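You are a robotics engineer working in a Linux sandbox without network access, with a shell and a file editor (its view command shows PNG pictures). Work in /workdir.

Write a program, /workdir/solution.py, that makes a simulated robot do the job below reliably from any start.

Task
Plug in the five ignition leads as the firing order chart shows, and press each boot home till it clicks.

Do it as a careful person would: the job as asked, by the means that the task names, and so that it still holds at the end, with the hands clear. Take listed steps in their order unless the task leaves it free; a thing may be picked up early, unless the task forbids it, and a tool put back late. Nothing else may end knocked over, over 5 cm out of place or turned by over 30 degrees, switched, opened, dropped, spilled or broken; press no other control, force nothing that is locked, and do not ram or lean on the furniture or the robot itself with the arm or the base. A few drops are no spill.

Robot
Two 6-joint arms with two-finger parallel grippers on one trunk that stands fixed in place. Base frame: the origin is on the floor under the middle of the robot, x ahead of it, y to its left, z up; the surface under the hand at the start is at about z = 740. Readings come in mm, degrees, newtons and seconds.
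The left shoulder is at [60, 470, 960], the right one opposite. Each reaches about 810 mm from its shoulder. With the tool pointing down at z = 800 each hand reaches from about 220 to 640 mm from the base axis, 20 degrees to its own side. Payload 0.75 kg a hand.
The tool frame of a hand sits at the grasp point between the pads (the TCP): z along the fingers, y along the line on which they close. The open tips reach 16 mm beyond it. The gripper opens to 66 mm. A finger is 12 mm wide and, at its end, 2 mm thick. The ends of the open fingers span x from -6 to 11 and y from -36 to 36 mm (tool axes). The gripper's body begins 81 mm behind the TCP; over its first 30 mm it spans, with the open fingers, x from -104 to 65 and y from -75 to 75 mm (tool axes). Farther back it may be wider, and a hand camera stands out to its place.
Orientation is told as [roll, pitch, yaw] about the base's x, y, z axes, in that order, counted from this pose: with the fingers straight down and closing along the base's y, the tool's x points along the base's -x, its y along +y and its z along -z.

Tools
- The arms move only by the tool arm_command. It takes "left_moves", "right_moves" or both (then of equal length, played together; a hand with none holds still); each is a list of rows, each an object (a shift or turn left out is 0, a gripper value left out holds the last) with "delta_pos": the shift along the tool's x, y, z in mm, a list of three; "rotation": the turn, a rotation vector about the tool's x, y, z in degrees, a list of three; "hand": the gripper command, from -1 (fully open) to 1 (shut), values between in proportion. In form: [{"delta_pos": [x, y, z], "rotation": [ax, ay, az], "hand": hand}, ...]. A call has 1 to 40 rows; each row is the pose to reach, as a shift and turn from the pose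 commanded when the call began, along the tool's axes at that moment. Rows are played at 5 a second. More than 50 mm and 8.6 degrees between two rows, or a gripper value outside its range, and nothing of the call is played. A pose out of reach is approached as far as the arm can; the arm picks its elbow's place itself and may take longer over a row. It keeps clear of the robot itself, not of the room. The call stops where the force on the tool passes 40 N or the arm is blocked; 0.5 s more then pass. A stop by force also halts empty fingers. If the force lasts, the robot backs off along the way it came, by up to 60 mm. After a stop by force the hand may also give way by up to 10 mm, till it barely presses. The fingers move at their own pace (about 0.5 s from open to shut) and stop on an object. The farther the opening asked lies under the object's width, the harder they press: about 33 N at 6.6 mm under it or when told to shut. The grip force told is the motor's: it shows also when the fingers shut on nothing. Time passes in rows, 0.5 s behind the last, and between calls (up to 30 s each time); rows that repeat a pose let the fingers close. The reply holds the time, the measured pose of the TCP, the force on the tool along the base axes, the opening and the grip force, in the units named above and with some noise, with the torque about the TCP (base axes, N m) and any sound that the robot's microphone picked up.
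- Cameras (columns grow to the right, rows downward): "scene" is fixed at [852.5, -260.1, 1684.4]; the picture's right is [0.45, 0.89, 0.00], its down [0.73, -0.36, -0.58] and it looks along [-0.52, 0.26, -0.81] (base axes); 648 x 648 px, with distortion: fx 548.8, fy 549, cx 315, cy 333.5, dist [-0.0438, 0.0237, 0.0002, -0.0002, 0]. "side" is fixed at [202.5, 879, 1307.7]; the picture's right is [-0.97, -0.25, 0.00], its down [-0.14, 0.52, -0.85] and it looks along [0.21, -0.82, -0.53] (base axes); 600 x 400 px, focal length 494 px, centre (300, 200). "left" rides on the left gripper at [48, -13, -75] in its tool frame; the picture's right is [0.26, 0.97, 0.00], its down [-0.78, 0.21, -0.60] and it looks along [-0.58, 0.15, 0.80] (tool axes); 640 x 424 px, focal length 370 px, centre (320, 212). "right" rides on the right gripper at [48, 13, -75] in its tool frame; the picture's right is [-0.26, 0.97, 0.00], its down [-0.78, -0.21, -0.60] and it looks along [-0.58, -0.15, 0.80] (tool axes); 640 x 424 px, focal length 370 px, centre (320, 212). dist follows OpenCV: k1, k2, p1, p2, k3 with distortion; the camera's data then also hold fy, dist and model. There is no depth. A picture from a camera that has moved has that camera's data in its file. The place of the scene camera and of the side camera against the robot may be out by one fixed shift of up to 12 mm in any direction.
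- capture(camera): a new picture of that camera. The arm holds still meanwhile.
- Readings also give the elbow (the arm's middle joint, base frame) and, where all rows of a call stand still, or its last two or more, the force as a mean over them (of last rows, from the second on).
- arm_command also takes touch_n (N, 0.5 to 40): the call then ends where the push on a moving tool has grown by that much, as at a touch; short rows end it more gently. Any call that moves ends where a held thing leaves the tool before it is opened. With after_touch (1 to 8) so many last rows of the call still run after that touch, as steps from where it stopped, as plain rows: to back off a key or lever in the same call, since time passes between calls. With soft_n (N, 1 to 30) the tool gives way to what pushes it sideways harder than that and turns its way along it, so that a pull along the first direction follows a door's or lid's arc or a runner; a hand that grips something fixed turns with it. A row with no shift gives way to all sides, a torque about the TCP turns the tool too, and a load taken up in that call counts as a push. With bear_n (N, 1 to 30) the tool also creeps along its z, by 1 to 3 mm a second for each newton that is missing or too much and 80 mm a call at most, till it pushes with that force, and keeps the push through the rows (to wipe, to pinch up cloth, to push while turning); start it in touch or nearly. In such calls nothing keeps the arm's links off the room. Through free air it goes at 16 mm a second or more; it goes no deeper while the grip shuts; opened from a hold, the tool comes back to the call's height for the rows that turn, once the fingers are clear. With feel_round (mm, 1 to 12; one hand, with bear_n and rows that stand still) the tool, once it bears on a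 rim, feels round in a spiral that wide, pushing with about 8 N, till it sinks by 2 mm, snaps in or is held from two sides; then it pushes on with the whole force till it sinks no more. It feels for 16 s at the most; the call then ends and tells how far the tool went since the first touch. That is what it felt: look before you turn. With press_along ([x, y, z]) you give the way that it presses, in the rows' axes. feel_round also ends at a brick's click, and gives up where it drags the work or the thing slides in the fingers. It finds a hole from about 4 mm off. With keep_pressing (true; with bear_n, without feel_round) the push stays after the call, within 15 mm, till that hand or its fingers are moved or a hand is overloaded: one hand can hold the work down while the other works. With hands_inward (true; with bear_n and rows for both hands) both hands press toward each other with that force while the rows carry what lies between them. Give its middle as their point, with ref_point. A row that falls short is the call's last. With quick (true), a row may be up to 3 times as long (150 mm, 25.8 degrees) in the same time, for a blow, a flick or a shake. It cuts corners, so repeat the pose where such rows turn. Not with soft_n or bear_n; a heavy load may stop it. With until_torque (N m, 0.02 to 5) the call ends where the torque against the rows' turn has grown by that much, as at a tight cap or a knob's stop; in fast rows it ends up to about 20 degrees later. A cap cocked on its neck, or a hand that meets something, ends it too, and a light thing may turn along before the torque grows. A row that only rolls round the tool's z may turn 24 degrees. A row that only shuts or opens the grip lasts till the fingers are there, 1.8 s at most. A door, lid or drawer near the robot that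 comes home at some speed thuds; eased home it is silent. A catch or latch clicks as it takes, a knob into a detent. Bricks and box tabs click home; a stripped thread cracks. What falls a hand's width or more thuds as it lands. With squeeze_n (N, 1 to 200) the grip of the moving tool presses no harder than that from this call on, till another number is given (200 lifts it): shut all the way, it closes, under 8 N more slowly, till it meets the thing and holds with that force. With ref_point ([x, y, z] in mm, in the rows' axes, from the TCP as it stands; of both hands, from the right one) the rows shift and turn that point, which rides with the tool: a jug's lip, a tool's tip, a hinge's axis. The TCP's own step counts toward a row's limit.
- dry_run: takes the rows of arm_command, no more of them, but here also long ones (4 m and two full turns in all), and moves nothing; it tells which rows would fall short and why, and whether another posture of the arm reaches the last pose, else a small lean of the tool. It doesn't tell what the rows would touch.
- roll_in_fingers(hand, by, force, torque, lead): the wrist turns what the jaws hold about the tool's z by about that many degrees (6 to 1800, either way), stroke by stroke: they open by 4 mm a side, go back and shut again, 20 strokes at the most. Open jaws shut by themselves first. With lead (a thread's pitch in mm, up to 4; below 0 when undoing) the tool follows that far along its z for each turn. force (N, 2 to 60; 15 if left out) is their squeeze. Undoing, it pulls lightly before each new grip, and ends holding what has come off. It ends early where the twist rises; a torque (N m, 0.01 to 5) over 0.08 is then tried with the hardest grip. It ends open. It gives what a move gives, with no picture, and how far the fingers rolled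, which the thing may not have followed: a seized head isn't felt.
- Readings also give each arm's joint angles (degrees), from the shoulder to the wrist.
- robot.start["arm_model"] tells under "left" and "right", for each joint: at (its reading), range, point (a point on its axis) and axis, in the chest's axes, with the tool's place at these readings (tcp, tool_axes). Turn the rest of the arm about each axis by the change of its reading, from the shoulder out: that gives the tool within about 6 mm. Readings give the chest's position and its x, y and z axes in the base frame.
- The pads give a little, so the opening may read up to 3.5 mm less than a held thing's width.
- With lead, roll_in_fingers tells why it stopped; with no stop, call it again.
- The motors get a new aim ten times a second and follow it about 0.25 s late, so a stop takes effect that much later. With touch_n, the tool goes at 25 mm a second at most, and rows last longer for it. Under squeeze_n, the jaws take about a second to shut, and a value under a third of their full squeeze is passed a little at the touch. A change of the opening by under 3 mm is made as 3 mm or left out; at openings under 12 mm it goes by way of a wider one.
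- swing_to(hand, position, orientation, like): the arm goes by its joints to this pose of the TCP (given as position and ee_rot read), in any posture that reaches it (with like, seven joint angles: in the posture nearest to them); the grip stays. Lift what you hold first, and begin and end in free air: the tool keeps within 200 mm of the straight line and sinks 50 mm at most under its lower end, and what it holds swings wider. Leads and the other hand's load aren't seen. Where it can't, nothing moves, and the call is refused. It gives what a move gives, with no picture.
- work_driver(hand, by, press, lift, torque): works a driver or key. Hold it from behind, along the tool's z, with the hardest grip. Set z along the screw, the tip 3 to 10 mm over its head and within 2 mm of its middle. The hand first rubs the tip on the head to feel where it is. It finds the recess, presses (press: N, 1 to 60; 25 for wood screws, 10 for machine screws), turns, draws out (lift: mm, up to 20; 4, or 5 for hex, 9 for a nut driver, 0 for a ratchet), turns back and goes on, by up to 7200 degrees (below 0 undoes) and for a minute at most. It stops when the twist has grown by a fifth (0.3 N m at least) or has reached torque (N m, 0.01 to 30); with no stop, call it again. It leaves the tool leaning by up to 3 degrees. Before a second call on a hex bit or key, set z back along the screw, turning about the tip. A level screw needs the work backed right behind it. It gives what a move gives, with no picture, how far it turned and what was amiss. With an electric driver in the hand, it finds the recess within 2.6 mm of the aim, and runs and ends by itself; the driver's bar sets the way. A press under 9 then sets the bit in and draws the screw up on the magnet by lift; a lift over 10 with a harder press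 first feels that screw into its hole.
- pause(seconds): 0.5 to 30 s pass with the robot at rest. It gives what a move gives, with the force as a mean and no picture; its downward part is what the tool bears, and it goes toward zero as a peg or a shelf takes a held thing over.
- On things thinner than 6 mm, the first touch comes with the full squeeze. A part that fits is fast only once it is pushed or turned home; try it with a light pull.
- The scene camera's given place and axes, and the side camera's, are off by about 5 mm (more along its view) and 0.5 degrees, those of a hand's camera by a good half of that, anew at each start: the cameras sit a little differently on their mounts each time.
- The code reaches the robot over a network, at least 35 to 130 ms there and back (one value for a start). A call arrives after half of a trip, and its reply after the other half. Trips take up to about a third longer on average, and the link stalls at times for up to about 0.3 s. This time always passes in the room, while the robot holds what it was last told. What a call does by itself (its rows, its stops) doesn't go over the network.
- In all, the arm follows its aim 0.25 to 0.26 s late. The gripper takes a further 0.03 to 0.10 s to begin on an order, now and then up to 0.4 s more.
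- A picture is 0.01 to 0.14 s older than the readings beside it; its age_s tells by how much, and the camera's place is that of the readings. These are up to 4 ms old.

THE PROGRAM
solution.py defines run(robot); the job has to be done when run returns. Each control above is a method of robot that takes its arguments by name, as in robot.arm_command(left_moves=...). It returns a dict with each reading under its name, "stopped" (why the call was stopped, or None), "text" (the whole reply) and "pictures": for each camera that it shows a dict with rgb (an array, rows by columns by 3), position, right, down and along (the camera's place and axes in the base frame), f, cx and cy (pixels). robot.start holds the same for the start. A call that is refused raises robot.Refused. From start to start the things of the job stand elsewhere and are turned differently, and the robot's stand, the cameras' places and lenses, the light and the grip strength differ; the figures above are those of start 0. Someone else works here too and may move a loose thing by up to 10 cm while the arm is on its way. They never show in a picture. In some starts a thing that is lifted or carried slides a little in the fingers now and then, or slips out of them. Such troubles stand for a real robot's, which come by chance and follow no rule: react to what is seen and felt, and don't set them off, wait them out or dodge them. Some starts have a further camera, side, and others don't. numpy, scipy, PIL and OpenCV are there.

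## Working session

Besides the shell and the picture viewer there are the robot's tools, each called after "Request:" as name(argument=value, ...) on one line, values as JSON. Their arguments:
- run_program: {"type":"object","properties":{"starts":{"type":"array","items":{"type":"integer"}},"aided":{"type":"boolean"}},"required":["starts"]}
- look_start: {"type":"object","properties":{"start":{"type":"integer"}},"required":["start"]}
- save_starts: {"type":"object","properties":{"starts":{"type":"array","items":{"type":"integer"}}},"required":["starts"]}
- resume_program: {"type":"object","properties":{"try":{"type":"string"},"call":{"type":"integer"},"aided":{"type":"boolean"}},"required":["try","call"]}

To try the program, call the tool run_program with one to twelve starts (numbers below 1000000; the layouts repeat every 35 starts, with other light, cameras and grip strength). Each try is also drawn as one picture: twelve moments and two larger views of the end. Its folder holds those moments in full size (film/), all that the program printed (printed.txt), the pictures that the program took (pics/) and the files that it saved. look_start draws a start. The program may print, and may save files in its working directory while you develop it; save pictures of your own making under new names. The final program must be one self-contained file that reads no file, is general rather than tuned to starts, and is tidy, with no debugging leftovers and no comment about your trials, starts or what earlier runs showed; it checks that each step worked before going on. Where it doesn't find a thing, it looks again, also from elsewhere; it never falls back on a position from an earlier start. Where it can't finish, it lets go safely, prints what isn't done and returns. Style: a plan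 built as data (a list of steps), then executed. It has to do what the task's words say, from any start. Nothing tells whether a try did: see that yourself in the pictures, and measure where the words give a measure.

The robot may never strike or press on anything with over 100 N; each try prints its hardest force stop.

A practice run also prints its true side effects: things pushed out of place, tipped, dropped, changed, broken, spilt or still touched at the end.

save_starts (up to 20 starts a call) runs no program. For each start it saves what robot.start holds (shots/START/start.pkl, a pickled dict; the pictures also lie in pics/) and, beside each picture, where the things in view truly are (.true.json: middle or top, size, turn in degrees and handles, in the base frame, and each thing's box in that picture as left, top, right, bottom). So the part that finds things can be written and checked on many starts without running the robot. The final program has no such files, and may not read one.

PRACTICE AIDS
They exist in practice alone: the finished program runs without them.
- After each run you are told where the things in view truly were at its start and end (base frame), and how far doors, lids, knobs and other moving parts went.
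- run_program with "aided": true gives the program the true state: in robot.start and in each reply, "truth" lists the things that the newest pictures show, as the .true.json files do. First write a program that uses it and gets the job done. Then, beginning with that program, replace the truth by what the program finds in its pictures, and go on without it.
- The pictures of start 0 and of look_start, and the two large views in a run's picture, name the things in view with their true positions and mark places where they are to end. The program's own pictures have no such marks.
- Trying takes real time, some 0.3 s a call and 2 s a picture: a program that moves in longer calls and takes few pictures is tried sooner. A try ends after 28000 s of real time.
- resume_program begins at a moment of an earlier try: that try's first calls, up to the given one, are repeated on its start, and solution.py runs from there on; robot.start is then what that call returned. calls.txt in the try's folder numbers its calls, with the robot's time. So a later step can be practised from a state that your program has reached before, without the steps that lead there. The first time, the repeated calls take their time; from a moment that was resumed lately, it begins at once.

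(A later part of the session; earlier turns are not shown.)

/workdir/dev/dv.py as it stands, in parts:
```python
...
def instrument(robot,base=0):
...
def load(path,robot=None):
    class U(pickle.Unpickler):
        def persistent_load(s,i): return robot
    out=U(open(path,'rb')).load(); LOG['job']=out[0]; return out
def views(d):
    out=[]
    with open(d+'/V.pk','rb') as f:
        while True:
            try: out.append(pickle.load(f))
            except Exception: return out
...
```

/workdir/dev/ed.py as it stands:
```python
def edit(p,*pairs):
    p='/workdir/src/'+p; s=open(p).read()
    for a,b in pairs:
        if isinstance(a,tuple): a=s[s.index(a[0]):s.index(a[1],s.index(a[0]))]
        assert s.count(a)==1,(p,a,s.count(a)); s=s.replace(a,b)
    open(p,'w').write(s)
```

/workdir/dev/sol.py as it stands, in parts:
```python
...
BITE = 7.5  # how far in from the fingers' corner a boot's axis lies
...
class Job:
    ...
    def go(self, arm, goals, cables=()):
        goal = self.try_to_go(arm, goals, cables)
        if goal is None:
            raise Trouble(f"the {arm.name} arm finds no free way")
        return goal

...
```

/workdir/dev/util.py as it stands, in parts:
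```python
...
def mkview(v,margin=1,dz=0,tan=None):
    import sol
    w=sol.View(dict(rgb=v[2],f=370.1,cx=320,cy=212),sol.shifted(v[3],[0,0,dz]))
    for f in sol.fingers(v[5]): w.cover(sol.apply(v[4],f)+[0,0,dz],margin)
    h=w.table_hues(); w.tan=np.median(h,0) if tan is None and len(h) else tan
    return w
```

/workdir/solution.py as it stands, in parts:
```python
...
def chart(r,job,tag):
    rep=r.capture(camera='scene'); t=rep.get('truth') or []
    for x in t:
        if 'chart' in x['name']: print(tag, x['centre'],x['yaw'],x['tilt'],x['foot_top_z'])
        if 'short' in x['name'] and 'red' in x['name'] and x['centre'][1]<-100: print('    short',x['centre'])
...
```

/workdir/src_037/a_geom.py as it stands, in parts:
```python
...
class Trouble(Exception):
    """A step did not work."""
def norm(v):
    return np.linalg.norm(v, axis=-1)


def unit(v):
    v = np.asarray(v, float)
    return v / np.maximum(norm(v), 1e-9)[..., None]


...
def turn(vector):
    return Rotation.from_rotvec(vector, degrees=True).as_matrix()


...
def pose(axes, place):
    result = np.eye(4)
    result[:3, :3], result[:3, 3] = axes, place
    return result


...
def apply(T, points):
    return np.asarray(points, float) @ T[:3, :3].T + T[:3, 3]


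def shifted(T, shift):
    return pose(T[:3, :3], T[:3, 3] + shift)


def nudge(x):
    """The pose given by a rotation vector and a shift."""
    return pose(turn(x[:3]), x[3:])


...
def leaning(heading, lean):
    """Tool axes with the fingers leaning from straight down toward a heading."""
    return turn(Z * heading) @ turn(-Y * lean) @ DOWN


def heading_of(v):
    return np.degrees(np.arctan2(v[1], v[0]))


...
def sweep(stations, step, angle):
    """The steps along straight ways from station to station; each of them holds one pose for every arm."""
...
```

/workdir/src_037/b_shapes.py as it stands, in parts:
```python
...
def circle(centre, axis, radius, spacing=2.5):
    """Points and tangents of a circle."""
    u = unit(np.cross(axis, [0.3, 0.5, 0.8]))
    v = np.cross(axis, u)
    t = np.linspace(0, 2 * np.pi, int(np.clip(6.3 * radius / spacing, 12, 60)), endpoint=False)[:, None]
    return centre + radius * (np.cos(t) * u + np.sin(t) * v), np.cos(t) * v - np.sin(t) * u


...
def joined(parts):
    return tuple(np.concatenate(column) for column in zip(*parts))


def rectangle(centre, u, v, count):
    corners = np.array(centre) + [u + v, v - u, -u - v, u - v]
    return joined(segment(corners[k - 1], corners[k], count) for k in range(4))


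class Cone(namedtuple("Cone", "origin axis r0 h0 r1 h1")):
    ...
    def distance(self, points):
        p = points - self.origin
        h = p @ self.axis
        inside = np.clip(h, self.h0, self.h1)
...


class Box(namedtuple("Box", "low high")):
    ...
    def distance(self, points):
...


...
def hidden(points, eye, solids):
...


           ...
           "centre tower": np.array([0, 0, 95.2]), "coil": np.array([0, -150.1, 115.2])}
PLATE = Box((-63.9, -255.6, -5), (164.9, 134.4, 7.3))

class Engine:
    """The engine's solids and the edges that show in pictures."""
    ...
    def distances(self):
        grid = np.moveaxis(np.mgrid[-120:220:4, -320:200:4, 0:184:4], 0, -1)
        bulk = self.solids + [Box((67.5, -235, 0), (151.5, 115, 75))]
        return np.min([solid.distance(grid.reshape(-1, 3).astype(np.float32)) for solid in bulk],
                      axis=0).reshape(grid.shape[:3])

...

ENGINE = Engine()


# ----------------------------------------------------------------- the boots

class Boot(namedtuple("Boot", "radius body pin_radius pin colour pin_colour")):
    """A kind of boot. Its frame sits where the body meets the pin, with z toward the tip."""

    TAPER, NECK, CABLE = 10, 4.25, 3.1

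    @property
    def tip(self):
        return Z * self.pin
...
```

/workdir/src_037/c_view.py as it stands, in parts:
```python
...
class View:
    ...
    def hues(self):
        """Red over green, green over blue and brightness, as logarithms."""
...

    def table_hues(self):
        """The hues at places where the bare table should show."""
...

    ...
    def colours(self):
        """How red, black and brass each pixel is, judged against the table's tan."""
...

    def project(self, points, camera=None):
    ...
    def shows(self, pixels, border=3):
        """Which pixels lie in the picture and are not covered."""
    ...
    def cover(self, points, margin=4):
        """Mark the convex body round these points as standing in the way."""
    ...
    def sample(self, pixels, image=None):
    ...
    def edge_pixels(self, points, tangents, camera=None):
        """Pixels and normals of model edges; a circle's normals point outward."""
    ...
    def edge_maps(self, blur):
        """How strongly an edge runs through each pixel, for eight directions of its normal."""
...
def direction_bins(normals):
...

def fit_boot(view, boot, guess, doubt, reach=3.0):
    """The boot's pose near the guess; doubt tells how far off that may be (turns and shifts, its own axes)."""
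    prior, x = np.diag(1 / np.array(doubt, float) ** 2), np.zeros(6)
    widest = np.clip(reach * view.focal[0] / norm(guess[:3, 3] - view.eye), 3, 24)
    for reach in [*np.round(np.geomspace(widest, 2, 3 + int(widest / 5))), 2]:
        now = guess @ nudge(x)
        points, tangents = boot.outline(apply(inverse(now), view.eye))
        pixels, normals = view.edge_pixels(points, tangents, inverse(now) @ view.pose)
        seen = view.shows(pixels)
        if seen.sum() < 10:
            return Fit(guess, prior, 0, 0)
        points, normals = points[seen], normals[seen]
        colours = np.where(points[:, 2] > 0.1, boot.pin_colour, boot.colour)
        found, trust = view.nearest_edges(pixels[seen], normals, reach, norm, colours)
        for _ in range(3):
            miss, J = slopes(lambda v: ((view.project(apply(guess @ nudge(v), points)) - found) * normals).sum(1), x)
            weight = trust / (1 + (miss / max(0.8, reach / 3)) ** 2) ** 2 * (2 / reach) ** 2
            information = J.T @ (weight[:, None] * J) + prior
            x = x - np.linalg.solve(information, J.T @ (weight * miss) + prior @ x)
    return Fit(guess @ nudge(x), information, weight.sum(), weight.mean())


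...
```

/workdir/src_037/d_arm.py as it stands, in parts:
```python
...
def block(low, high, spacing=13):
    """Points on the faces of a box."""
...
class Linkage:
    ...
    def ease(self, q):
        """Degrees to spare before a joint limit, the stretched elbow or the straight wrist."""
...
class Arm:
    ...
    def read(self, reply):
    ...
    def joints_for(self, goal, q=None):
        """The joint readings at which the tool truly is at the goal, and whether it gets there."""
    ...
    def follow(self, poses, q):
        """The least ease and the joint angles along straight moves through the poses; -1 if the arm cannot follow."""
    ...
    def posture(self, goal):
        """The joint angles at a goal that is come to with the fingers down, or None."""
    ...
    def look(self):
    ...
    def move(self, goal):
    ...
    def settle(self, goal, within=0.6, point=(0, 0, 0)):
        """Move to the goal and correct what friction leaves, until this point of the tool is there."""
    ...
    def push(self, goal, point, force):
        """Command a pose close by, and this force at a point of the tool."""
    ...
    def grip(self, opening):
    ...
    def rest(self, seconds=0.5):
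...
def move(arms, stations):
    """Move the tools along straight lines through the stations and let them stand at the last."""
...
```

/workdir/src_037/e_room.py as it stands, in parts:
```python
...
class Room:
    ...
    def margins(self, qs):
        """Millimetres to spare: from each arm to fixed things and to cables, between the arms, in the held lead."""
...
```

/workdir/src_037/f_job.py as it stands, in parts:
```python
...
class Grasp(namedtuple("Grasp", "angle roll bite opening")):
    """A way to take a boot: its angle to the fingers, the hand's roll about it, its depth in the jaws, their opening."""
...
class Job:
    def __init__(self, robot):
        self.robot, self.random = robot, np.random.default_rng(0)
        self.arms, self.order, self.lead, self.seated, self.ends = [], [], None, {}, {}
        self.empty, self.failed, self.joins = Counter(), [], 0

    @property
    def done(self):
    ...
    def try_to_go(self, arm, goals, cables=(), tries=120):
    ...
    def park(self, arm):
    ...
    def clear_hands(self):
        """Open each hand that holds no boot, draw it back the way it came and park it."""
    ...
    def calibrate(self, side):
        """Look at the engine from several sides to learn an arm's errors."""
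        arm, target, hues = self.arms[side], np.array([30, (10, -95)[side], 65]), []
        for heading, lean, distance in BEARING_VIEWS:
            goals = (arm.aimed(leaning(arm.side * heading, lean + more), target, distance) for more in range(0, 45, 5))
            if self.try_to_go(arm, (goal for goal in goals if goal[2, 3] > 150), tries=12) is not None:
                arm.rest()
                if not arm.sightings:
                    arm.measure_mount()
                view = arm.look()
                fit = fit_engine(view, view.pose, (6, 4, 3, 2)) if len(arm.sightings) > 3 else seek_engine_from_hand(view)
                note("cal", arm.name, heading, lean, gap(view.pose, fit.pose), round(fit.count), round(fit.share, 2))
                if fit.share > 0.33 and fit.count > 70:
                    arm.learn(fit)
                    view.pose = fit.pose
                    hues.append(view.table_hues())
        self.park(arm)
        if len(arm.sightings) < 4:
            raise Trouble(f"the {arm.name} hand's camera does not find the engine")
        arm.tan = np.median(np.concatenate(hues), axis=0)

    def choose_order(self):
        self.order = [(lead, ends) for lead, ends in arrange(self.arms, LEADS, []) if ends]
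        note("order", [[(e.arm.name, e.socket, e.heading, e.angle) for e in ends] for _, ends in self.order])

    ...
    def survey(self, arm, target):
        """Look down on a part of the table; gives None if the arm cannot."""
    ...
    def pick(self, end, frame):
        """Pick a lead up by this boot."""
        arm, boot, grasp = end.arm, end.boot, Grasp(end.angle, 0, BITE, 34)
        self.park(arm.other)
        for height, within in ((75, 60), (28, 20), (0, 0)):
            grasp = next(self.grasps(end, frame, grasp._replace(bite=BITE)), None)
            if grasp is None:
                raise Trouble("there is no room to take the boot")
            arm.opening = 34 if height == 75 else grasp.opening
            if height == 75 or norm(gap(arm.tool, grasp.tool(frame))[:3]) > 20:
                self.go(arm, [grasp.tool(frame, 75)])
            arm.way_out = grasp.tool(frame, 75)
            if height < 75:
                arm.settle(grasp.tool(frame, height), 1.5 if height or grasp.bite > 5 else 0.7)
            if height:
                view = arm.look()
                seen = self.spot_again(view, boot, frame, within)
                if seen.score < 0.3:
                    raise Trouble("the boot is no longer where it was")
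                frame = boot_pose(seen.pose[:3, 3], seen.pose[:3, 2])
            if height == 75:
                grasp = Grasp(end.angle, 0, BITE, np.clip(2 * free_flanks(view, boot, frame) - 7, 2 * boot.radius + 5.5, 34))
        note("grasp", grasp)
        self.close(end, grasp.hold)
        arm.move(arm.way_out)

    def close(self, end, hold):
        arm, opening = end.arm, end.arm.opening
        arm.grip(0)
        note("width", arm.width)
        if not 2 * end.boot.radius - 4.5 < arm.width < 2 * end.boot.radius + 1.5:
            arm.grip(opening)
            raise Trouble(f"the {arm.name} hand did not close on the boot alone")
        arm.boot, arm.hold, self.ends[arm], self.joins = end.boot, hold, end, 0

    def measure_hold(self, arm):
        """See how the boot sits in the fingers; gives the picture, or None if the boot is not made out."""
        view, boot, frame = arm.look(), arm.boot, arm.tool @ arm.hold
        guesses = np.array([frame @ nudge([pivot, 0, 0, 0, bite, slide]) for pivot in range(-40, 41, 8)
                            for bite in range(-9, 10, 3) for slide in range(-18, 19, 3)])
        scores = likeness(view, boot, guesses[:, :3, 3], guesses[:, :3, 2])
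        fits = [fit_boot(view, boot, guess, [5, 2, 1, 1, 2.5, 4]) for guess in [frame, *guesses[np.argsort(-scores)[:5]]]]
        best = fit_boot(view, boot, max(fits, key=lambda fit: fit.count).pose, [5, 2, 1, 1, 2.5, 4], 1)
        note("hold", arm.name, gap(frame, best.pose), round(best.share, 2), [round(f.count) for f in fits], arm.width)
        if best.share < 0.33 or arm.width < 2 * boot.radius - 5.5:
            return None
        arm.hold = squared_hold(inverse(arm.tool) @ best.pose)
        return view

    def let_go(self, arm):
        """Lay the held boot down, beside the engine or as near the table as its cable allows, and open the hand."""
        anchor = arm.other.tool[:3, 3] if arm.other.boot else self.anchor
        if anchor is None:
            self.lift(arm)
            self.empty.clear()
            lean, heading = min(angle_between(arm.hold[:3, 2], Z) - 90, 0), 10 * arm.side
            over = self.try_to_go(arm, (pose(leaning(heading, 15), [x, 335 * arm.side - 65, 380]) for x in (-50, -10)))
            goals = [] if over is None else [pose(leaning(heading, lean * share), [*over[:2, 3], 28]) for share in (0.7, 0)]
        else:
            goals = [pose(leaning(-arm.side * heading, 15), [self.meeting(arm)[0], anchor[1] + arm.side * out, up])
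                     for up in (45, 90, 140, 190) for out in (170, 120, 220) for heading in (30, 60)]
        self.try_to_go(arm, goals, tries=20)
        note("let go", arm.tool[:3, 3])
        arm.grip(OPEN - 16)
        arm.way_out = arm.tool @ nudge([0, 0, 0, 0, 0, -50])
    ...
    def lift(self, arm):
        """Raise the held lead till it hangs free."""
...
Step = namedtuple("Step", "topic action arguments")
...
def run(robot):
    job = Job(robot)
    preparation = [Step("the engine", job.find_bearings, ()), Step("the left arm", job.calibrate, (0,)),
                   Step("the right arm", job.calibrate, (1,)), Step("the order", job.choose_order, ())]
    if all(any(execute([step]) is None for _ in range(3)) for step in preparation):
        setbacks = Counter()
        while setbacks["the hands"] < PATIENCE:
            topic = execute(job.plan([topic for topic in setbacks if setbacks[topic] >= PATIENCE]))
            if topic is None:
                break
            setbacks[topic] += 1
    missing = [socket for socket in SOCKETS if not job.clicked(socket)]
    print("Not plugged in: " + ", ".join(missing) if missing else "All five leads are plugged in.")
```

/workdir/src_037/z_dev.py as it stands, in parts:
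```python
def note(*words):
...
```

View /workdir/v/a.png

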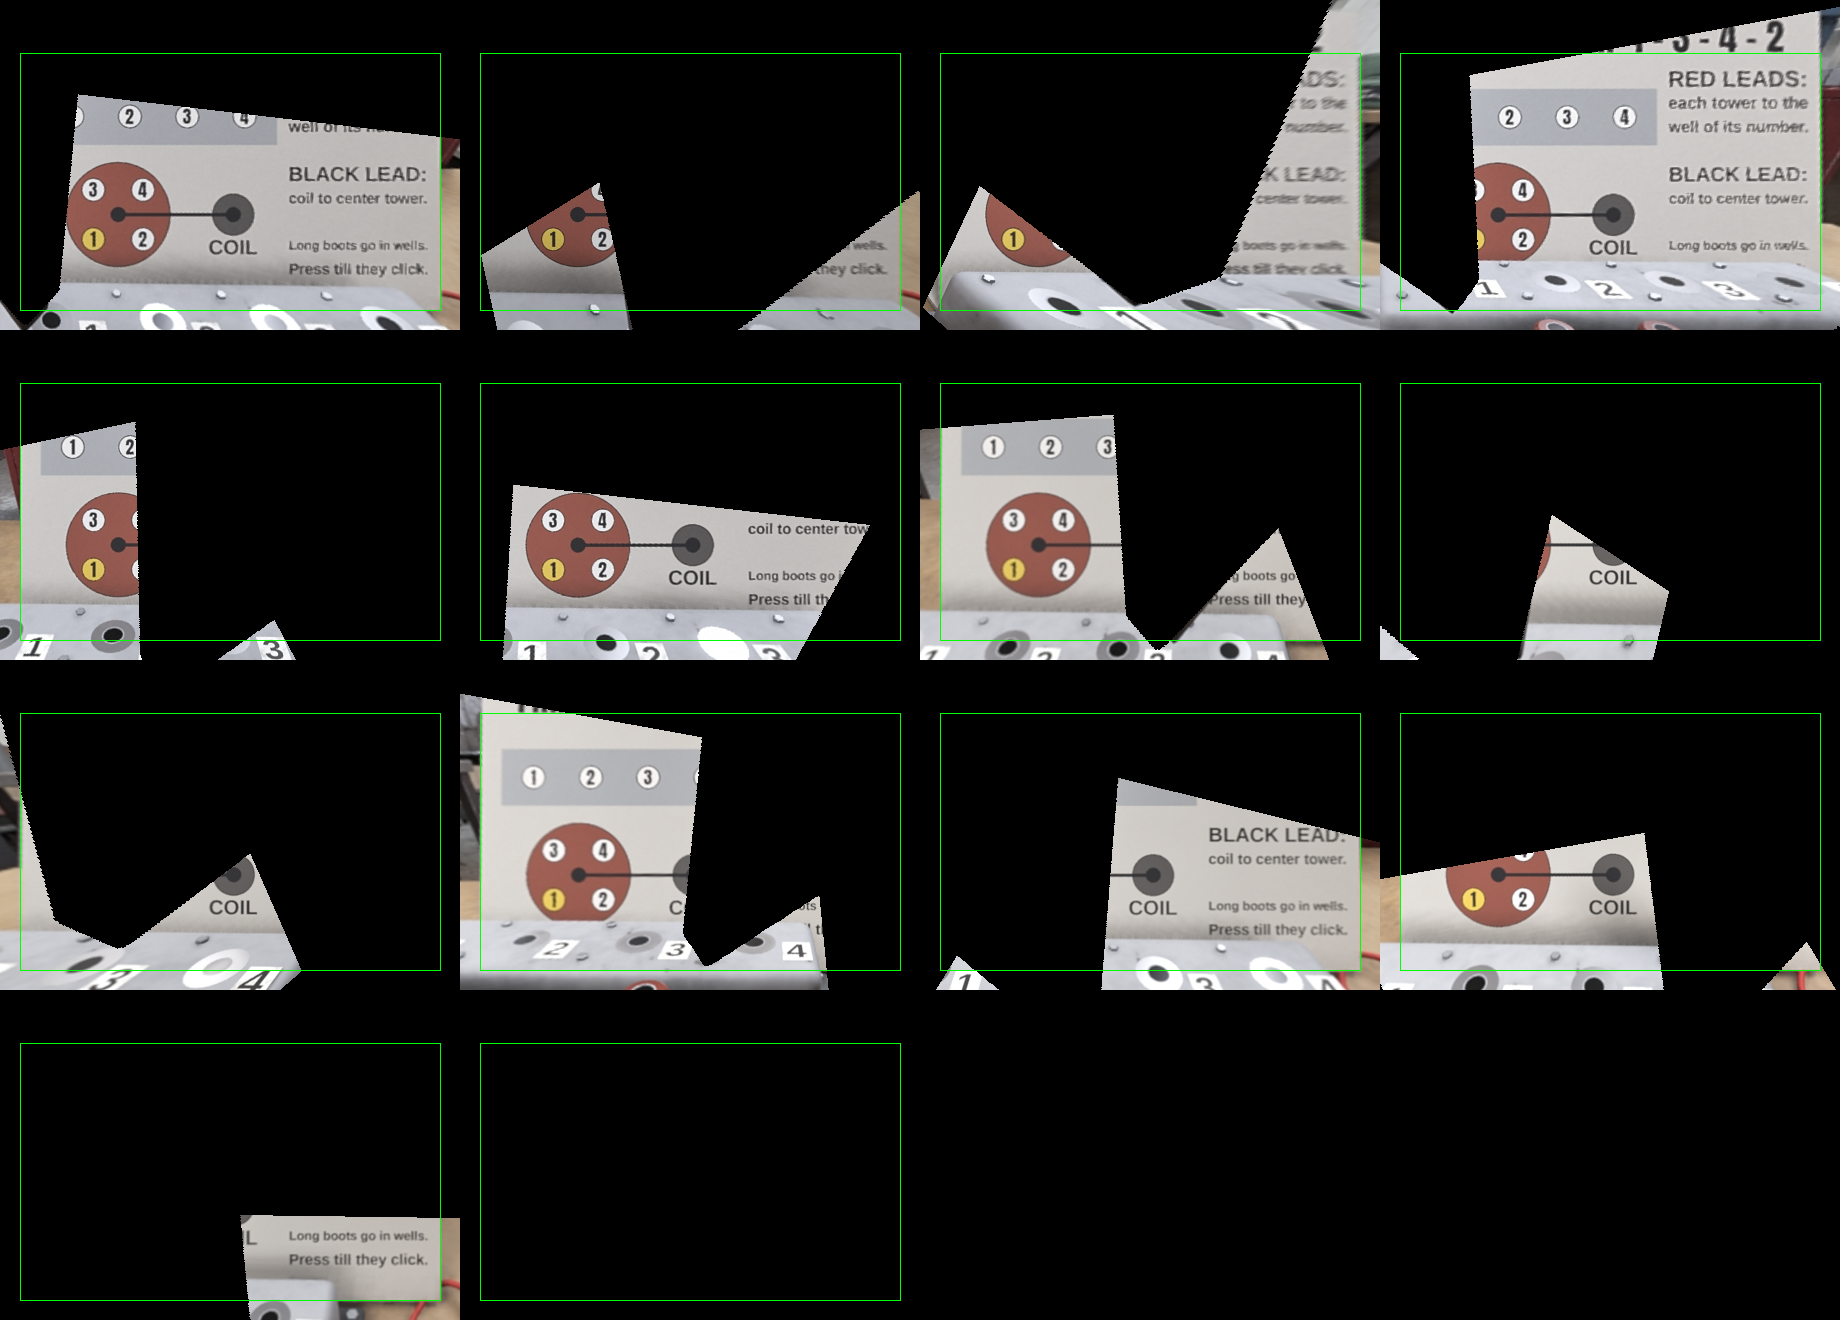

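```bash
cd /workdir/dev; python3 - <<'E'
from ed import edit
edit('b_shapes.py',('''ENGINE = Engine()

''','''ENGINE = Engine()

# The chart's frame sits in the middle of its board's lower edge, with z up the board and x into it.
CHART_HALF = 210
CHART_EDGES = joined([rectangle((0, 0, 150), CHART_HALF * Y, 150 * Z, 16),
                      circle(np.array([0, 112, 96]), X, 52, 12), circle(np.array([0, -3, 96]), X, 21.5, 9)])


def chart_pose(x, y, yaw):
    return pose(turn(Z * yaw) @ turn(30 * Y), [x, y, 6.3])

'''))
edit('c_view.py',('''def fit_boot(view, boot, guess, doubt''','''def seek_chart(views):
    """Search behind the engine for the chart: its pose, and how well its edges show (0 to 1)."""
    best = np.array([205.0, -60, 0])
    for step, counts in ((7, (9, 28, 4)), (2, (4, 4, 4)), (0.7, (3, 3, 3))):
        maps = [view.edge_maps(0.6 + 0.6 * step) for view in views]
        xs, ys, yaws = (middle + size * np.arange(-count, count + 1)
                        for middle, count, size in zip(best, counts, (step, step, 0.4 * step)))
        places, found = np.array(list(product(xs, ys, [0]))), []
        for yaw in yaws:
            frame, votes, shown = chart_pose(0, 0, yaw), 0, 100
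            points = (places[:, None] + apply(frame, CHART_EDGES[0])).reshape(-1, 3)
            tangents = np.tile(CHART_EDGES[1] @ frame[:3, :3].T, (len(places), 1))
            for view, edges in zip(views, maps):
                pixels, normals = view.edge_pixels(points, tangents)
                seen, values = view.shows(pixels), np.zeros(len(points))
                u, v = np.round(pixels[seen]).astype(int).T
                values[seen] = edges[direction_bins(normals[seen]), v, u]
                votes, shown = votes + values.reshape(len(places), -1).sum(1), shown + seen.reshape(len(places), -1).sum(1)
            found.append(((votes / shown).max(), *places[(votes / shown).argmax(), :2], yaw))
        share, *best = max(found)
    return chart_pose(*best), share


def fit_boot(view, boot, guess, doubt'''))
E
sh build.sh; cat > t34.py <<'E'
import sys,glob,time; from dv import *; from util import sheet, mkview
ims=[]; out={}
for d in sorted(glob.glob('/workdir/runs/03[4-7]_start*'))[int(sys.argv[1])::2]:
    try:
        V=views(d); f=sorted(glob.glob(d+'/st/s*.st'),key=lambda s:int(s.split('/s')[-1][:-3]))[-1]; job,=load(f)
    except Exception as e: print(d,e); continue
    log=open(d+'/log.txt').read(); idx=[int(m[0]) for m in re.findall(r'v(\d+)@\d+ cal \w+ .*\] (\d+) ([\d.]+)',log) if int(m[1])>70 and float(m[2])>0.33]
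    cal=[s for a in job.arms for s in a.sightings]
    if len(cal)!=len(idx): print(d,'mismatch'); continue
    vs=[]
    for i,s in zip(idx,cal):
        w=mkview(V[i],10); w.pose=s[1]; w.cover(block((67.5,-235,0),(151.5,115,75),400)); vs.append(w)
    t=time.process_time(); F,share=seek_chart(vs); out[d]=F
    print(d[-11:],int(d.split('start')[1])%35,F[:2,3].round(1),round(heading_of(F[:3,0]),1),round(share,2),apply(F,[0,0,0])[:2]+turn(Z*heading_of(F[:3,0]))[:2,0]*95,len(vs),round(time.process_time()-t,1),flush=True)
pickle.dump(out,open('charts%s.pk'%sys.argv[1],'wb'))
E
export OMP_NUM_THREADS=1; (python3 t34.py 0 > o0.txt 2>&1 &  python3 t34.py 1 > o1.txt 2>&1; wait); sort -k2 -n o0.txt o1.txt
```

```text
036_start37 2 [ 198.7 -182.3] 1.6 0.47 [ 293.66 -179.65] 11 3.4
036_start39 4 [200.7  -0.3] -2.3 0.44 [295.62  -4.08] 11 3.5
037_start40 5 [196.   47.7] 4.8 0.46 [290.67  55.65] 11 3.5
034_start41 6 [ 199.4 -160.7] 5.0 0.51 [ 294.04 -152.49] 12 4.5
034_start42 7 [181.4 -46.7] -3.0 0.47 [276.27 -51.74] 11 4.0
034_start43 8 [ 218.4 -157.4] 2.6 0.53 [ 313.31 -153.16] 11 3.5
035_start43 8 [ 217.7 -156.7] 2.3 0.52 [ 312.62 -152.92] 11 3.7
036_start43 8 [ 218.4 -156.7] 2.3 0.53 [ 313.32 -152.92] 11 3.5
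036_start44 9 [209.7 -56.3] -1.0 0.49 [304.69 -57.89] 11 3.5
034_start45 10 [217.7 -68.3] -3.9 0.51 [312.48 -74.73] 12 3.7
036_start45 10 [217.7 -67.6] -3.9 0.52 [312.48 -74.03] 12 3.9
036_start46 11 [ 186.  -143.3] 5.6 0.49 [ 280.55 -134.03] 11 3.7
036_start47 12 [214.  29.] 1.1 0.45 [308.98  30.79] 11 3.7
036_start48 13 [210.7 -20. ] 6.1 0.45 [305.16  -9.87] 11 3.6
036_start49 14 [213.3  -2. ] 5.6 0.48 [307.85   7.27] 12 3.9
034_start50 15 [ 215.3 -130.6] -1.5 0.51 [ 310.27 -133.05] 11 3.5
035_start50 15 [ 216.  -130.7] -1.5 0.5 [ 310.97 -133.15] 11 3.5
036_start50 15 [ 216.  -130.6] -1.5 0.51 [ 310.97 -133.05] 11 3.4
037_start85 15 [ 216.  -131.3] -1.2 0.48 [ 310.98 -133.29] 11 3.2
034_start51 16 [232.4 -89.3] -1.8 0.5 [327.36 -92.22] 12 3.9
035_start51 16 [232.4 -89.4] -1.4 0.51 [327.37 -91.79] 12 3.9
036_start51 16 [232.4 -89.4] -1.4 0.5 [327.37 -91.79] 12 3.9
037_start52 17 [172.   32.3] 1.1 0.5 [266.98  34.09] 11 3.3
037_start53 18 [197.4   2.3] 5.9 0.46 [291.9   12.03] 12 3.7
034_start54 19 [196.    5.7] -1.9 0.45 [290.95   2.58] 12 3.9
034_start55 20 [168.7 -32.7] -1.3 0.47 [263.67 -34.89] 11 3.4
035_start55 20 [168.  -32.7] -1.3 0.47 [262.97 -34.89] 11 3.4
036_start55 20 [168.7 -32.7] -1.3 0.48 [263.67 -34.89] 11 3.3
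037_start56 21 [199.4  47. ] 2.0 0.46 [294.34  50.32] 11 3.3
037_start57 22 [203. -86.] 7.3 0.49 [297.23 -73.9 ] 11 3.2
037_start58 23 [ 170.7 -120. ] 0.8 0.54 [ 265.69 -118.67] 12 3.7
037_start59 24 [219.  -82.3] -0.6 0.51 [314.   -83.23] 12 3.5
037_start60 25 [205.   33.7] 7.6 0.48 [299.17  46.26] 12 3.4
037_start61 26 [182.4  19.7] 8.7 0.47 [276.31  34.04] 12 3.5
037_start62 27 [203.   13.3] -0.8 0.47 [297.99  11.97] 12 3.6
037_start64 29 [212.7  12.1] 2.2 0.48 [307.63  15.81] 11 3.2
```

```bash
cd /workdir/dev; python3 - <<'E'
from ed import edit
edit('f_job.py',
('''        self.empty, self.failed, self.joins = Counter(), [], 0
''','''        self.empty, self.failed, self.joins = Counter(), [], 0
        self.views, self.chart = [], None
'''),
('''                    hues.append(view.table_hues())
''','''                    hues.append(view.table_hues())
                    self.views.append(view)
'''),
('''    def choose_order(self):''','''    def find_chart(self):
        """Find the chart in the views of the engine; failing that, look for it from above."""
        for view in self.views:
            view.cover(block(*HEAD, 400))
        self.chart, share = seek_chart(self.views)
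        note("chart", self.chart[:3, 3], heading_of(self.chart[:3, 0]), share)
        if share < 0.25:
            self.views = [view for view in (self.survey(arm, (170, 160 * arm.side - 60)) for arm in self.arms) if view]
            raise Trouble("the chart is not to be seen")
        self.views = []

    def choose_order(self):'''),
('''        arm, boot, grasp = end.arm, end.boot, Grasp(end.angle, 0, BITE, 34)
        self.park(arm.other)
''','''        arm, boot, grasp = end.arm, end.boot, Grasp(end.angle, 0, BITE, 34)
        pinched = self.may_be_pinched(arm, frame)
        self.park(arm.other)
'''),
('''        arm.move(arm.way_out)

    def close(''','''        arm.move(arm.way_out)
        if pinched:
            self.draw_out(arm)

    def chart_corner(self, arm):
        return apply(self.chart, CHART_HALF * arm.side * Y)

    def may_be_pinched(self, arm, frame):
        """Whether a cable near this boot runs in under the chart's board, where it would carry the chart along."""
        corner = self.chart_corner(arm)
        view = self.survey(arm, corner[:2] - [30, 0]) if norm(corner - frame[:3, 3]) < 330 else None
        if view is None:
            return False
        points = np.array([apply(self.chart, (CHART_HALF - inward) * arm.side * Y) - ahead * X
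                           for inward in range(0, 110, 2) for ahead in (2, 5, 8)])
        pixels = view.project(points[~hidden(points, view.eye, ENGINE.solids + self.solids)])
        note("pinch", view.shows(pixels).sum(), (view.sample(pixels, view.colours["red"]) * view.shows(pixels)).sum())
        return (view.sample(pixels, view.colours["red"]) * view.shows(pixels)).sum() > 2

    def hold_chart(self, arm):
        """Take the chart's board by its edge, low down."""
        edge = arm.side * (CHART_HALF - 15) * Y + 1.5 * X
        tools = [self.chart @ pose(leaning(-90 * arm.side, lean), edge + up * Z)
                 for up in (70, 100, 130) for lean in (70, 80)]
        arm.opening = 44
        for tool, back in product(tools, (150, 220, 290)):
            start = tool @ nudge([0, 0, 0, 0, 0, -back])
            if arm.follow([start, tool], arm.posture(start))[0] > 0 and self.try_to_go(arm, [start]) is not None:
                arm.way_out = start
                arm.settle(tool, 3)
                arm.grip(0)
                note("chart held", arm.width, arm.force)
                return
        raise Trouble(f"the {arm.name} hand cannot reach the chart")

    def draw_out(self, arm):
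        """Draw the held lead out sideways from under the chart's board, while the other hand holds the chart."""
        corner, arm.way_out = self.chart_corner(arm), None
        try:
            self.hold_chart(arm.other)
            ways = ([pose(leaning(-arm.side * heading, lean), corner + [-0.2 * out, arm.side * out, 55])
                     for out in (170, 340)] for lean in (-25, -10, 5) for heading in (70, 40))
            way = next((way for way in ways if arm.follow([arm.tool, *way], arm.q)[0] > 3), None)
            if way is None:
                raise Trouble("there is no room to draw the lead from under the chart")
            move([arm], [[T] for T in way])
            note("drawn", arm.tool[:3, 3], arm.force, arm.other.force)
            self.lift(arm)
        except Trouble:
            arm.boot = None
            raise
        self.clear_hands()

    def close('''),
('''Step("the right arm", job.calibrate, (1,)), Step("the order", job.choose_order, ())]''',
'''Step("the right arm", job.calibrate, (1,)), Step("the chart", job.find_chart, ()),
                   Step("the order", job.choose_order, ())]'''))
edit('b_shapes.py',('''PLATE = Box((-63.9, -255.6, -5), (164.9, 134.4, 7.3))''','''PLATE, HEAD = Box((-63.9, -255.6, -5), (164.9, 134.4, 7.3)), Box((67.5, -235, 0), (151.5, 115, 75))'''),
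('''        bulk = self.solids + [Box((67.5, -235, 0), (151.5, 115, 75))]
        return np.min([solid.distance(grid.reshape(-1, 3).astype(np.float32)) for solid in bulk],''','''        return np.min([solid.distance(grid.reshape(-1, 3).astype(np.float32)) for solid in self.solids + [HEAD]],'''))
E
sh build.sh; cat > t35.py <<'E'
import sys,glob,time; from dv import *
C={**pickle.load(open('charts0.pk','rb')),**pickle.load(open('charts1.pk','rb'))}
seen=set()
for d,F in sorted(C.items(),reverse=True):
    L=int(d.split('start')[1])%35
    if L in seen: continue
    seen.add(L)
    f=sorted(glob.glob(d+'/st/s*.st'),key=lambda s:int(s.split('/s')[-1][:-3]))[-1]; job,=load(f); job.chart=F
    for arm in job.arms:
        corner=job.chart_corner(arm); h=arm.other; arm.boot=h.boot=None
        if not (corner[1]>150 or corner[1]<-270): continue
        room=job.room([h]); res=[]
        edge = h.side * (CHART_HALF - 15) * Y + 1.5 * X
        for up in (70,100,130):
          for lean in (70,80):
            tool=F @ pose(leaning(-90 * h.side, lean), edge + up * Z); got=None
            for back in (150,220,290):
                start = tool @ nudge([0, 0, 0, 0, 0, -back]); ease,path=h.follow([start,tool],h.posture(start))
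                if ease>0 and room.margins(path[:1])[0]>-18:
                    P=np.concatenate([h.points(q,44) for q in path])
                    got=(up,lean,back,round(ease),round(ENGINE.distance(P).min()),round(P[:,2].min()),round(room.cables.query(P)[0].min())); break
            if got: res.append(got)
        pull=[]
        for lean in (-25,-10,5):
          for heading in (70,40):
            T0=pose(leaning(0,-41),corner+[-150,0,65]); way=[pose(leaning(-arm.side * heading, lean), corner + [-0.2 * out, arm.side * out, 55]) for out in (170, 340)]
            pull.append(round(arm.follow([T0,*way],arm.posture(T0))[0]))
        print(L,arm.name,corner[:2].round(),arm.base[:2,3].round(),res[:2],pull,flush=True)
E
python3 t35.py
```

```text
15 right [ 212. -341.] [-451.  -11.] [] [-1, -1, -1, -1, -1, -1]
29 left [204. 222.] [-454. -165.] [] [-7, -1, 3, -1, 3, 3]
27 left [206. 223.] [-454.  -55.] [] [-1, -1, -1, -1, -1, -1]
26 left [151. 227.] [-450.  -50.] [] [10, 8, 12, 12, 12, 12]
25 left [177. 242.] [-453.  -16.] [] [-3, -1, 2, 2, 2, 2]
24 right [ 217. -292.] [-402.  -65.] [] [1, 1, 5, 5, 5, 5]
23 right [ 174. -330.] [-412.  -20.] [] [17, 15, 19, 19, 19, 19]
22 right [ 230. -294.] [-404. -112.] [] [-1, -1, -1, -1, -1, -1]
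21 left [192. 257.] [-405. -111.] [] [20, 17, 22, 22, 22, 22]
18 left [176. 211.] [-404.  -15.] [] [11, 12, 13, 13, 13, 13]
17 left [168. 242.] [-397. -107.] [] [22, 19, 23, 23, 23, 23]
5 left [178. 257.] [-401. -161.] [] [22, 13, 23, 19, 21, 23]
20 left [174. 177.] [-353. -110.] [(70, 70, 220, 4, 17, 35, 79), (70, 80, 220, 3, 16, 22, 79)] [27, 27, 27, 27, 27, 27]
16 right [ 227. -299.] [-346.  -54.] [] [13, 13, 14, 14, 14, 14]
14 left [193. 207.] [-398.  -14.] [] [5, 6, 7, 7, 7, 7]
13 left [188. 189.] [-450.   35.] [] [-1, -1, -1, -1, -1, -1]
12 left [210. 239.] [-445.   36.] [] [-1, -1, -1, -1, -1, -1]
11 right [ 206. -352.] [-450.   -9.] [] [-1, -1, 0, 0, 0, 0]
10 right [ 203. -277.] [-350.  -13.] [] [20, 20, 21, 21, 21, 21]
9 left [213. 154.] [-446.  -10.] [] [-1, -1, -1, -1, -1, -1]
8 right [ 227. -367.] [-354. -123.] [] [15, 15, 17, 17, 17, 17]
4 left [209. 210.] [-390. -107.] [] [13, 10, 15, 15, 15, 15]
2 right [ 205. -392.] [-444.  -22.] [] [2, -1, 7, 3, 7, 7]
19 left [203. 216.] [-412.  -51.] [] [11, 10, 13, 13, 13, 13]
7 left [193. 163.] [-445.   -7.] [] [-1, -1, -1, -1, -1, -1]
6 right [ 218. -370.] [-405.  -61.] [] [10, 6, 13, 13, 13, 13]
```

```bash
cd /workdir/dev; cat > t36.py <<'E'
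import sys,glob,time; from dv import *
C={**pickle.load(open('charts0.pk','rb')),**pickle.load(open('charts1.pk','rb'))}
def raw(self,goal):
    shoulder = apply(self.base, self.links.points[1])
    out = (goal[:3, 3] - shoulder) * [1, 1, 0]
    start = pose(leaning(heading_of(out), 0), shoulder + 380 * unit(out))
    q = self.joints_for(start, np.array([-self.side * heading_of(out), 10, 85, 0, 85, 0]))[0]
    for T, in sweep([[start], [goal]], 150, 15):
        q, reached = self.joints_for(T, q)
    return q,reached
for d,k in (('037_start58',0),('037_start52',1)):
    d='/workdir/runs/'+d; F=C[d]
    f=sorted(glob.glob(d+'/st/s*.st'),key=lambda s:int(s.split('/s')[-1][:-3]))[-1]; job,=load(f); h=job.arms[k]
    print(h.links.range.tolist(), h.links.points.round(), h.links.home[:3,3], h.links.at)
    edge = h.side * (CHART_HALF - 15) * Y + 1.5 * X
    for up in (60,120,200):
        for lean in (70,85,100,115):
            tool=F @ pose(leaning(-90 * h.side, lean), edge + up * Z); q,r=raw(h,tool); print(up,lean,q.round(),r,round(h.links.ease(q)))
E
python3 t36.py
```

```text
[[-175.0, 175.0], [-104.0, 70.0], [2.0, 178.0], [-175.0, 175.0], [-105.0, 126.0], [-175.0, 175.0]] [[  60.  470.  912.]
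 [  60.  470.  960.]
 [ 161.  337. 1216.]
 [ 281.  177. 1204.]
 [ 341.   98. 1198.]
 [ 340.  100. 1094.]] [338.2 101.6 998.6] [52.93 21.87 71.57  0.03 87.96 52.68]
60 70 [ 20.  88.  12.  71.  77. -66.] False -20
60 85 [ 20.  81.  37.  91.  72. -88.] True -13
60 100 [  21.   82.   44.  110.   74. -101.] True -14
60 115 [  24.   87.   44.  127.   79. -110.] True -19
120 70 [ 19.  79.  21.  70.  77. -66.] False -11
120 85 [ 19.  86.  15.  86.  72. -71.] False -18
120 100 [ 20.  81.  34. 106.  71. -91.] True -13
120 115 [  22.   83.   39.  125.   74. -103.] True -15
200 70 [ 18.  73.  20.  67.  79. -59.] False -5
200 85 [ 18.  78.  18.  84.  72. -65.] False -10
200 100 [ 19.  93.  -3.  96.  64. -64.] False -27
200 115 [ 21.  89.  13. 118.  64. -84.] False -21
[[-175.0, 175.0], [-104.0, 70.0], [2.0, 178.0], [-175.0, 175.0], [-105.0, 126.0], [-175.0, 175.0]] [[  60. -470.  912.]
 [  60. -470.  960.]
 [ 159. -338. 1218.]
 [ 279. -179. 1205.]
 [ 340.  -99. 1198.]
 [ 338. -101. 1094.]] [ 337.1 -103.1  998.8] [52.98 21.38 72.29 -0.1  87.64 52.66]
60 70 [ 23.  83.  22.  73.  73. -66.] False -15
60 85 [ 22.  97.   3.  87.  70. -66.] False -29
60 100 [ 23.  93.  20. 108.  68. -86.] True -25
60 115 [ 26.  97.  21. 127.  69. -97.] True -29
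120 70 [ 22.  85.   7.  69.  77. -54.] False -17
120 85 [ 21.  81.  24.  88.  69. -71.] False -13
120 100 [ 22.  98.  -0. 101.  64. -69.] False -30
120 115 [ 25. 101.   2. 121.  61. -83.] False -33
200 70 [ 20.  72.  21.  67.  77. -54.] False -4
200 85 [ 20.  86.   2.  81.  70. -52.] False -22
200 100 [ 21.  83.  15. 102.  64. -70.] False -15
200 115 [ 23.  84.  22. 123.  63. -86.] False -16
```

```bash
cd /workdir/dev; cat > t37.py <<'E'
import sys,glob,time; from dv import *
from t36 import raw, C
seen=set()
for d,F in sorted(C.items(),reverse=True):
    L=int(d.split('start')[1])%35
    if L in seen: continue
    seen.add(L)
    f=sorted(glob.glob(d+'/st/s*.st'),key=lambda s:int(s.split('/s')[-1][:-3]))[-1]; job,=load(f); job.chart=F
    for arm in job.arms:
        corner=job.chart_corner(arm); h=arm.other
        if not (corner[1]>150 or corner[1]<-270) or corner[0]>195: continue
        top=apply(F,[0,h.side*190,300]); head=heading_of(top-apply(h.base,h.links.points[1])); res=[]
        for lean in (60,71,80,90):
            A=leaning(head,lean); q,r=raw(h,pose(A,top-A@[11,0,0])); res.append((lean,q[1:3].round().tolist(),r))
        print(L,h.name,corner[:2].round(),arm.base[:2,3].round(),round(norm(top-apply(h.base,h.links.points[1]))),res)
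E
sed -i 's/^for d,k in (/for d,k in () if __name__!="__main__" else (/' t36.py; python3 t37.py
```

```text
26 right [151. 227.] [-450.  -50.] 838 [(60, [59.0, 25.0], False), (71, [74.0, -0.0], False), (80, [72.0, 8.0], False), (90, [70.0, 19.0], False)]
25 right [177. 242.] [-453.  -16.] 849 [(60, [62.0, 19.0], False), (71, [63.0, 21.0], False), (80, [75.0, 3.0], False), (90, [71.0, 16.0], False)]
23 left [ 174. -330.] [-412.  -20.] 772 [(60, [71.0, -3.0], False), (71, [53.0, 39.0], True), (80, [51.0, 49.0], True), (90, [52.0, 54.0], True)]
21 right [192. 257.] [-405. -111.] 832 [(60, [69.0, 3.0], False), (71, [67.0, 13.0], False), (80, [67.0, 19.0], False), (90, [77.0, 6.0], False)]
18 right [176. 211.] [-404.  -15.] 776 [(60, [59.0, 22.0], False), (71, [59.0, 27.0], True), (80, [55.0, 41.0], True), (90, [55.0, 47.0], True)]
17 right [168. 242.] [-397. -107.] 788 [(60, [62.0, 17.0], False), (71, [60.0, 25.0], False), (80, [61.0, 30.0], True), (90, [60.0, 39.0], True)]
5 right [178. 257.] [-401. -161.] 863 [(60, [60.0, 26.0], False), (71, [62.0, 23.0], False), (80, [64.0, 24.0], False), (90, [78.0, 2.0], False)]
20 right [174. 177.] [-353. -110.] 706 [(60, [39.0, 59.0], True), (71, [36.0, 70.0], True), (80, [37.0, 76.0], True), (90, [39.0, 79.0], True)]
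14 right [193. 207.] [-398.  -14.] 782 [(60, [60.0, 20.0], False), (71, [64.0, 18.0], True), (80, [57.0, 37.0], True), (90, [57.0, 44.0], True)]
13 right [188. 189.] [-450.   35.] 810 [(60, [64.0, 13.0], False), (71, [63.0, 21.0], False), (80, [71.0, 10.0], False), (90, [66.0, 26.0], True)]
7 right [193. 163.] [-445.   -7.] 746 [(60, [59.0, 20.0], False), (71, [51.0, 43.0], True), (80, [49.0, 52.0], True), (90, [50.0, 57.0], True)]
```

```bash
cd /workdir; cat > solution.py <<'E'
import sys; sys.path.insert(0,'/workdir/dev')
from dv import *
def chart(r,job,tag):
    rep=r.capture(camera='scene'); t=rep.get('truth') or []
    for x in t:
        if 'chart' in x['name']: print(tag, x['centre'],x['yaw'],x['tilt'],x['foot_top_z'])
        if 'short' in x['name'] and 'red' in x['name'] and x['centre'][1]<-100: print('    short',x['centre'])
def run(robot):
    robot=instrument(robot,164); job,=load('/workdir/runs/038_start58/st/held.st',robot)
    F={**pickle.load(open('/workdir/dev/charts0.pk','rb')),**pickle.load(open('/workdir/dev/charts1.pk','rb'))}['/workdir/runs/037_start58']
    arm=job.arms[1]; h=job.arms[0]; C=np.array([175,-325,0.]); T=arm.tool
    arm.move(shifted(T,25*Z))
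    def at(a,r): return pose(leaning(a*0.3,-41+a*0.45),C+turn(Z*a)@[-r,0,45+a*0.3])
    try:
        top=apply(F,[0,h.side*180,300]); A=leaning(heading_of(top-apply(h.base,h.links.points[1])),80); G=pose(A,top-A@[12,0,-5])
        h.opening=0
        job.go(h,[shifted(G,[-60,0,50]),shifted(G,[-100,0,50])]); h.move(shifted(G,20*Z)); h.rest(); print(h.tool[:3,3]-G[:3,3],h.force)
        for f in (2,6,12,18):
            h.push(G,[12,0,-5],-f*Z); print(f,h.tool[:3,3]-G[:3,3],h.force)
        chart(robot,job,'pressed'); h.look(); robot.capture(camera='side')
        for a,r in ((30,180),(75,180),(75,200),(75,220),(75,230),(75,240),(75,250),(75,260),(75,280),(75,300),(70,330)):
            arm.move(at(a,r)); print(a,r,arm.tool[:3,3]-at(a,r)[:3,3],arm.force,h.force); chart(robot,job,a)
    except Trouble as e: print(e)
E
```

```text
(no output)
```

Request:
resume_program(try="038_start58", call=164, aided=true)

```text
start 58: the program ran to its end; ended at 326 s after 33 calls; force stops 0; side effects: spark lead b is still touched; ignition chart is still touched; picture: runs/041_start58/film.png
truly, at the start (base frame, mm): red ignition lead middle [476.0, 381.0, 744.0]; red short boot middle [355.0, 344.0, 748.0], turned 119.0 degrees; red long boot middle [369.0, 293.0, 749.0], turned 118.0 degrees; red ignition lead middle [408.0, 282.0, 745.0]; red short boot middle [288.0, 266.0, 748.0], turned 103.0 degrees; red long boot middle [288.0, 213.0, 749.0], turned 102.0 degrees; red ignition lead middle [496.0, -314.0, 747.0]; red short boot middle [378.0, -271.0, 748.0], turned 80.0 degrees; red long boot middle [358.0, -319.0, 749.0], turned 83.0 degrees; red ignition lead middle [389.0, -480.0, 744.0]; red short boot middle [278.0, -419.0, 748.0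], turned 73.0 degrees; red long boot middle [251.0, -466.0, 749.0], turned 72.0 degrees; black ignition lead middle [240.0, -135.0, 744.0]; black short boot middle [239.0, 22.0, 748.0], turned 0.0 degrees; black short boot middle [241.0, -292.0, 748.0], turned -180.0 degrees; firing order chart middle [667.0, -108.0, 873.0], turned -89.0 degrees
truly, at the end (base frame, mm): red ignition lead middle [476.0, 381.0, 744.0]; red short boot middle [355.0, 344.0, 748.0], turned 119.0 degrees; red long boot middle [369.0, 293.0, 749.0], turned 118.0 degrees; red ignition lead middle [408.0, 282.0, 745.0]; red short boot middle [288.0, 266.0, 748.0], turned 103.0 degrees; red long boot middle [288.0, 213.0, 749.0], turned 102.0 degrees; red ignition lead middle [589.0, -558.0, 768.0]; red short boot middle [498.0, -457.0, 748.0], turned -118.0 degrees; red long boot middle [445.0, -630.0, 788.0], turned 70.0 degrees; red ignition lead middle [479.0, -29.0, 953.0]; red short boot middle [425.0, 36.0, 843.0], turned 37.0 degrees; red long boot middle [508.0, -93.0, 811.0], turned 82.0 degrees; black ignition lead middle [240.0, -135.0, 744.0]; black short boot middle [239.0, 22.0, 748.0], turned 0.0 degrees; black short boot middle [241.0, -292.0, 748.0], turned -180.0 degrees; firing order chart middle [670.0, -116.0, 880.0], turned -88.0 degrees
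```

```bash
cd /workdir; cat runs/041_start58/log.txt | cut -c1-400; ls runs/041_start58/pics | head -30
```

```text
route ['left'] 2 5 188.34
[-0.79 -1.1  18.18] [ 1.32 -1.35 -1.26]
2 [-1.1  -2.12  1.42] [ 0.15 -2.97  2.86]
6 [-1.41 -2.29  1.08] [ 2.42 -8.98  2.29]
12 [-1.74 -2.23  1.16] [-0.02 -4.47  5.18]
18 [-2.08 -2.12  0.9 ] [-1.13 -5.88  9.86]
    short [378.0, -269.0, 749.0]
pressed [667.0, -108.0, 873.0] -89.0 0 [740.0, 1007.0]
v0@174 30 180 [-1.62 -0.06  0.17] [-3.  -0.4 -0.8] [-1.1 -2.9 11.2]
    short [378.0, -268.0, 749.0]
30 [667.0, -108.0, 873.0] -89.0 0 [740.0, 1006.0]
75 180 [-0.6   0.06 -1.53] [ 2.5 -0.2 -2. ] [-2.4 -0.3 11.8]
    short [379.0, -267.0, 749.0]
75 [667.0, -108.0, 873.0] -89.0 0 [740.0, 1007.0]
75 200 [-1.88  2.84 -2.15] [-0.9  1.5 -0.7] [-2.3  0.6 12. ]
    short [378.0, -269.0, 749.0]
75 [667.0, -108.0, 873.0] -89.0 0 [740.0, 1007.0]
75 220 [-1.7   7.45 -1.95] [-3.1  1.4 -1.8] [-3.2 -0.2 11.7]
    short [378.0, -270.0, 748.0]
75 [667.0, -108.0, 873.0] -89.0 0 [740.0, 1006.0]
75 230 [ 0.99 11.13 -1.81] [ 5.6  3.2 -2.8] [-3.1  0.5 12. ]
    short [379.0, -271.0, 748.0]
75 [667.0, -108.0, 874.0] -89.0 0 [740.0, 1008.0]
75 240 [-0.16 15.14 -2.  ] [-5.   5.  -2.3] [-2.4  0.2 12.4]
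    short [380.0, -271.0, 748.0]
75 [668.0, -108.0, 874.0] -89.0 0 [740.0, 1008.0]
75 250 [ 1.86 20.34 -1.94] [ 3.4  4.8 -2.6] [-2.5 -1.  12.6]
    short [387.0, -276.0, 748.0]
75 [670.0, -109.0, 873.0] -88.0 0 [740.0, 1007.0]
75 260 [ 4.22 22.71 -1.71] [ 4.   5.7 -2.9] [-3.5 -0.7 12. ]
    short [388.0, -277.0, 748.0]
75 [670.0, -110.0, 874.0] -88.0 0 [740.0, 1008.0]
75 280 [ 5.77 26.84 -2.91] [ 6.5  6.7 -4. ] [-2.8 -2.1 12.8]
    short [391.0, -282.0, 748.0]
75 [670.0, -114.0, 878.0] -88.0 2 [740.0, 1017.0]
75 300 [-1.96 -1.46  0.07] [-2.7  0.5 -0.5] [-0.2 -2.6 11.1]
    short [514.0, -465.0, 748.0]
75 [670.0, -116.0, 880.0] -88.0 2 [740.0, 1020.0]
70 330 [-1.42  0.83  0.89] [-1.9  1.  -1.1] [-1.1 -2.9 12.1]
    short [498.0, -457.0, 748.0]
70 [670.0, -116.0, 880.0] -88.0 2 [740.0, 1019.0]
209_scene.json
209_scene.png
210_left.json
210_left.png
211_side.json
211_side.png
213_scene.json
213_scene.png
215_scene.json
215_scene.png
217_scene.json
217_scene.png
219_scene.json
219_scene.png
221_scene.json
221_scene.png
223_scene.json
223_scene.png
225_scene.json
225_scene.png
227_scene.json
227_scene.png
229_scene.json
229_scene.png
231_scene.json
231_scene.png
233_scene.json
233_scene.png
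```

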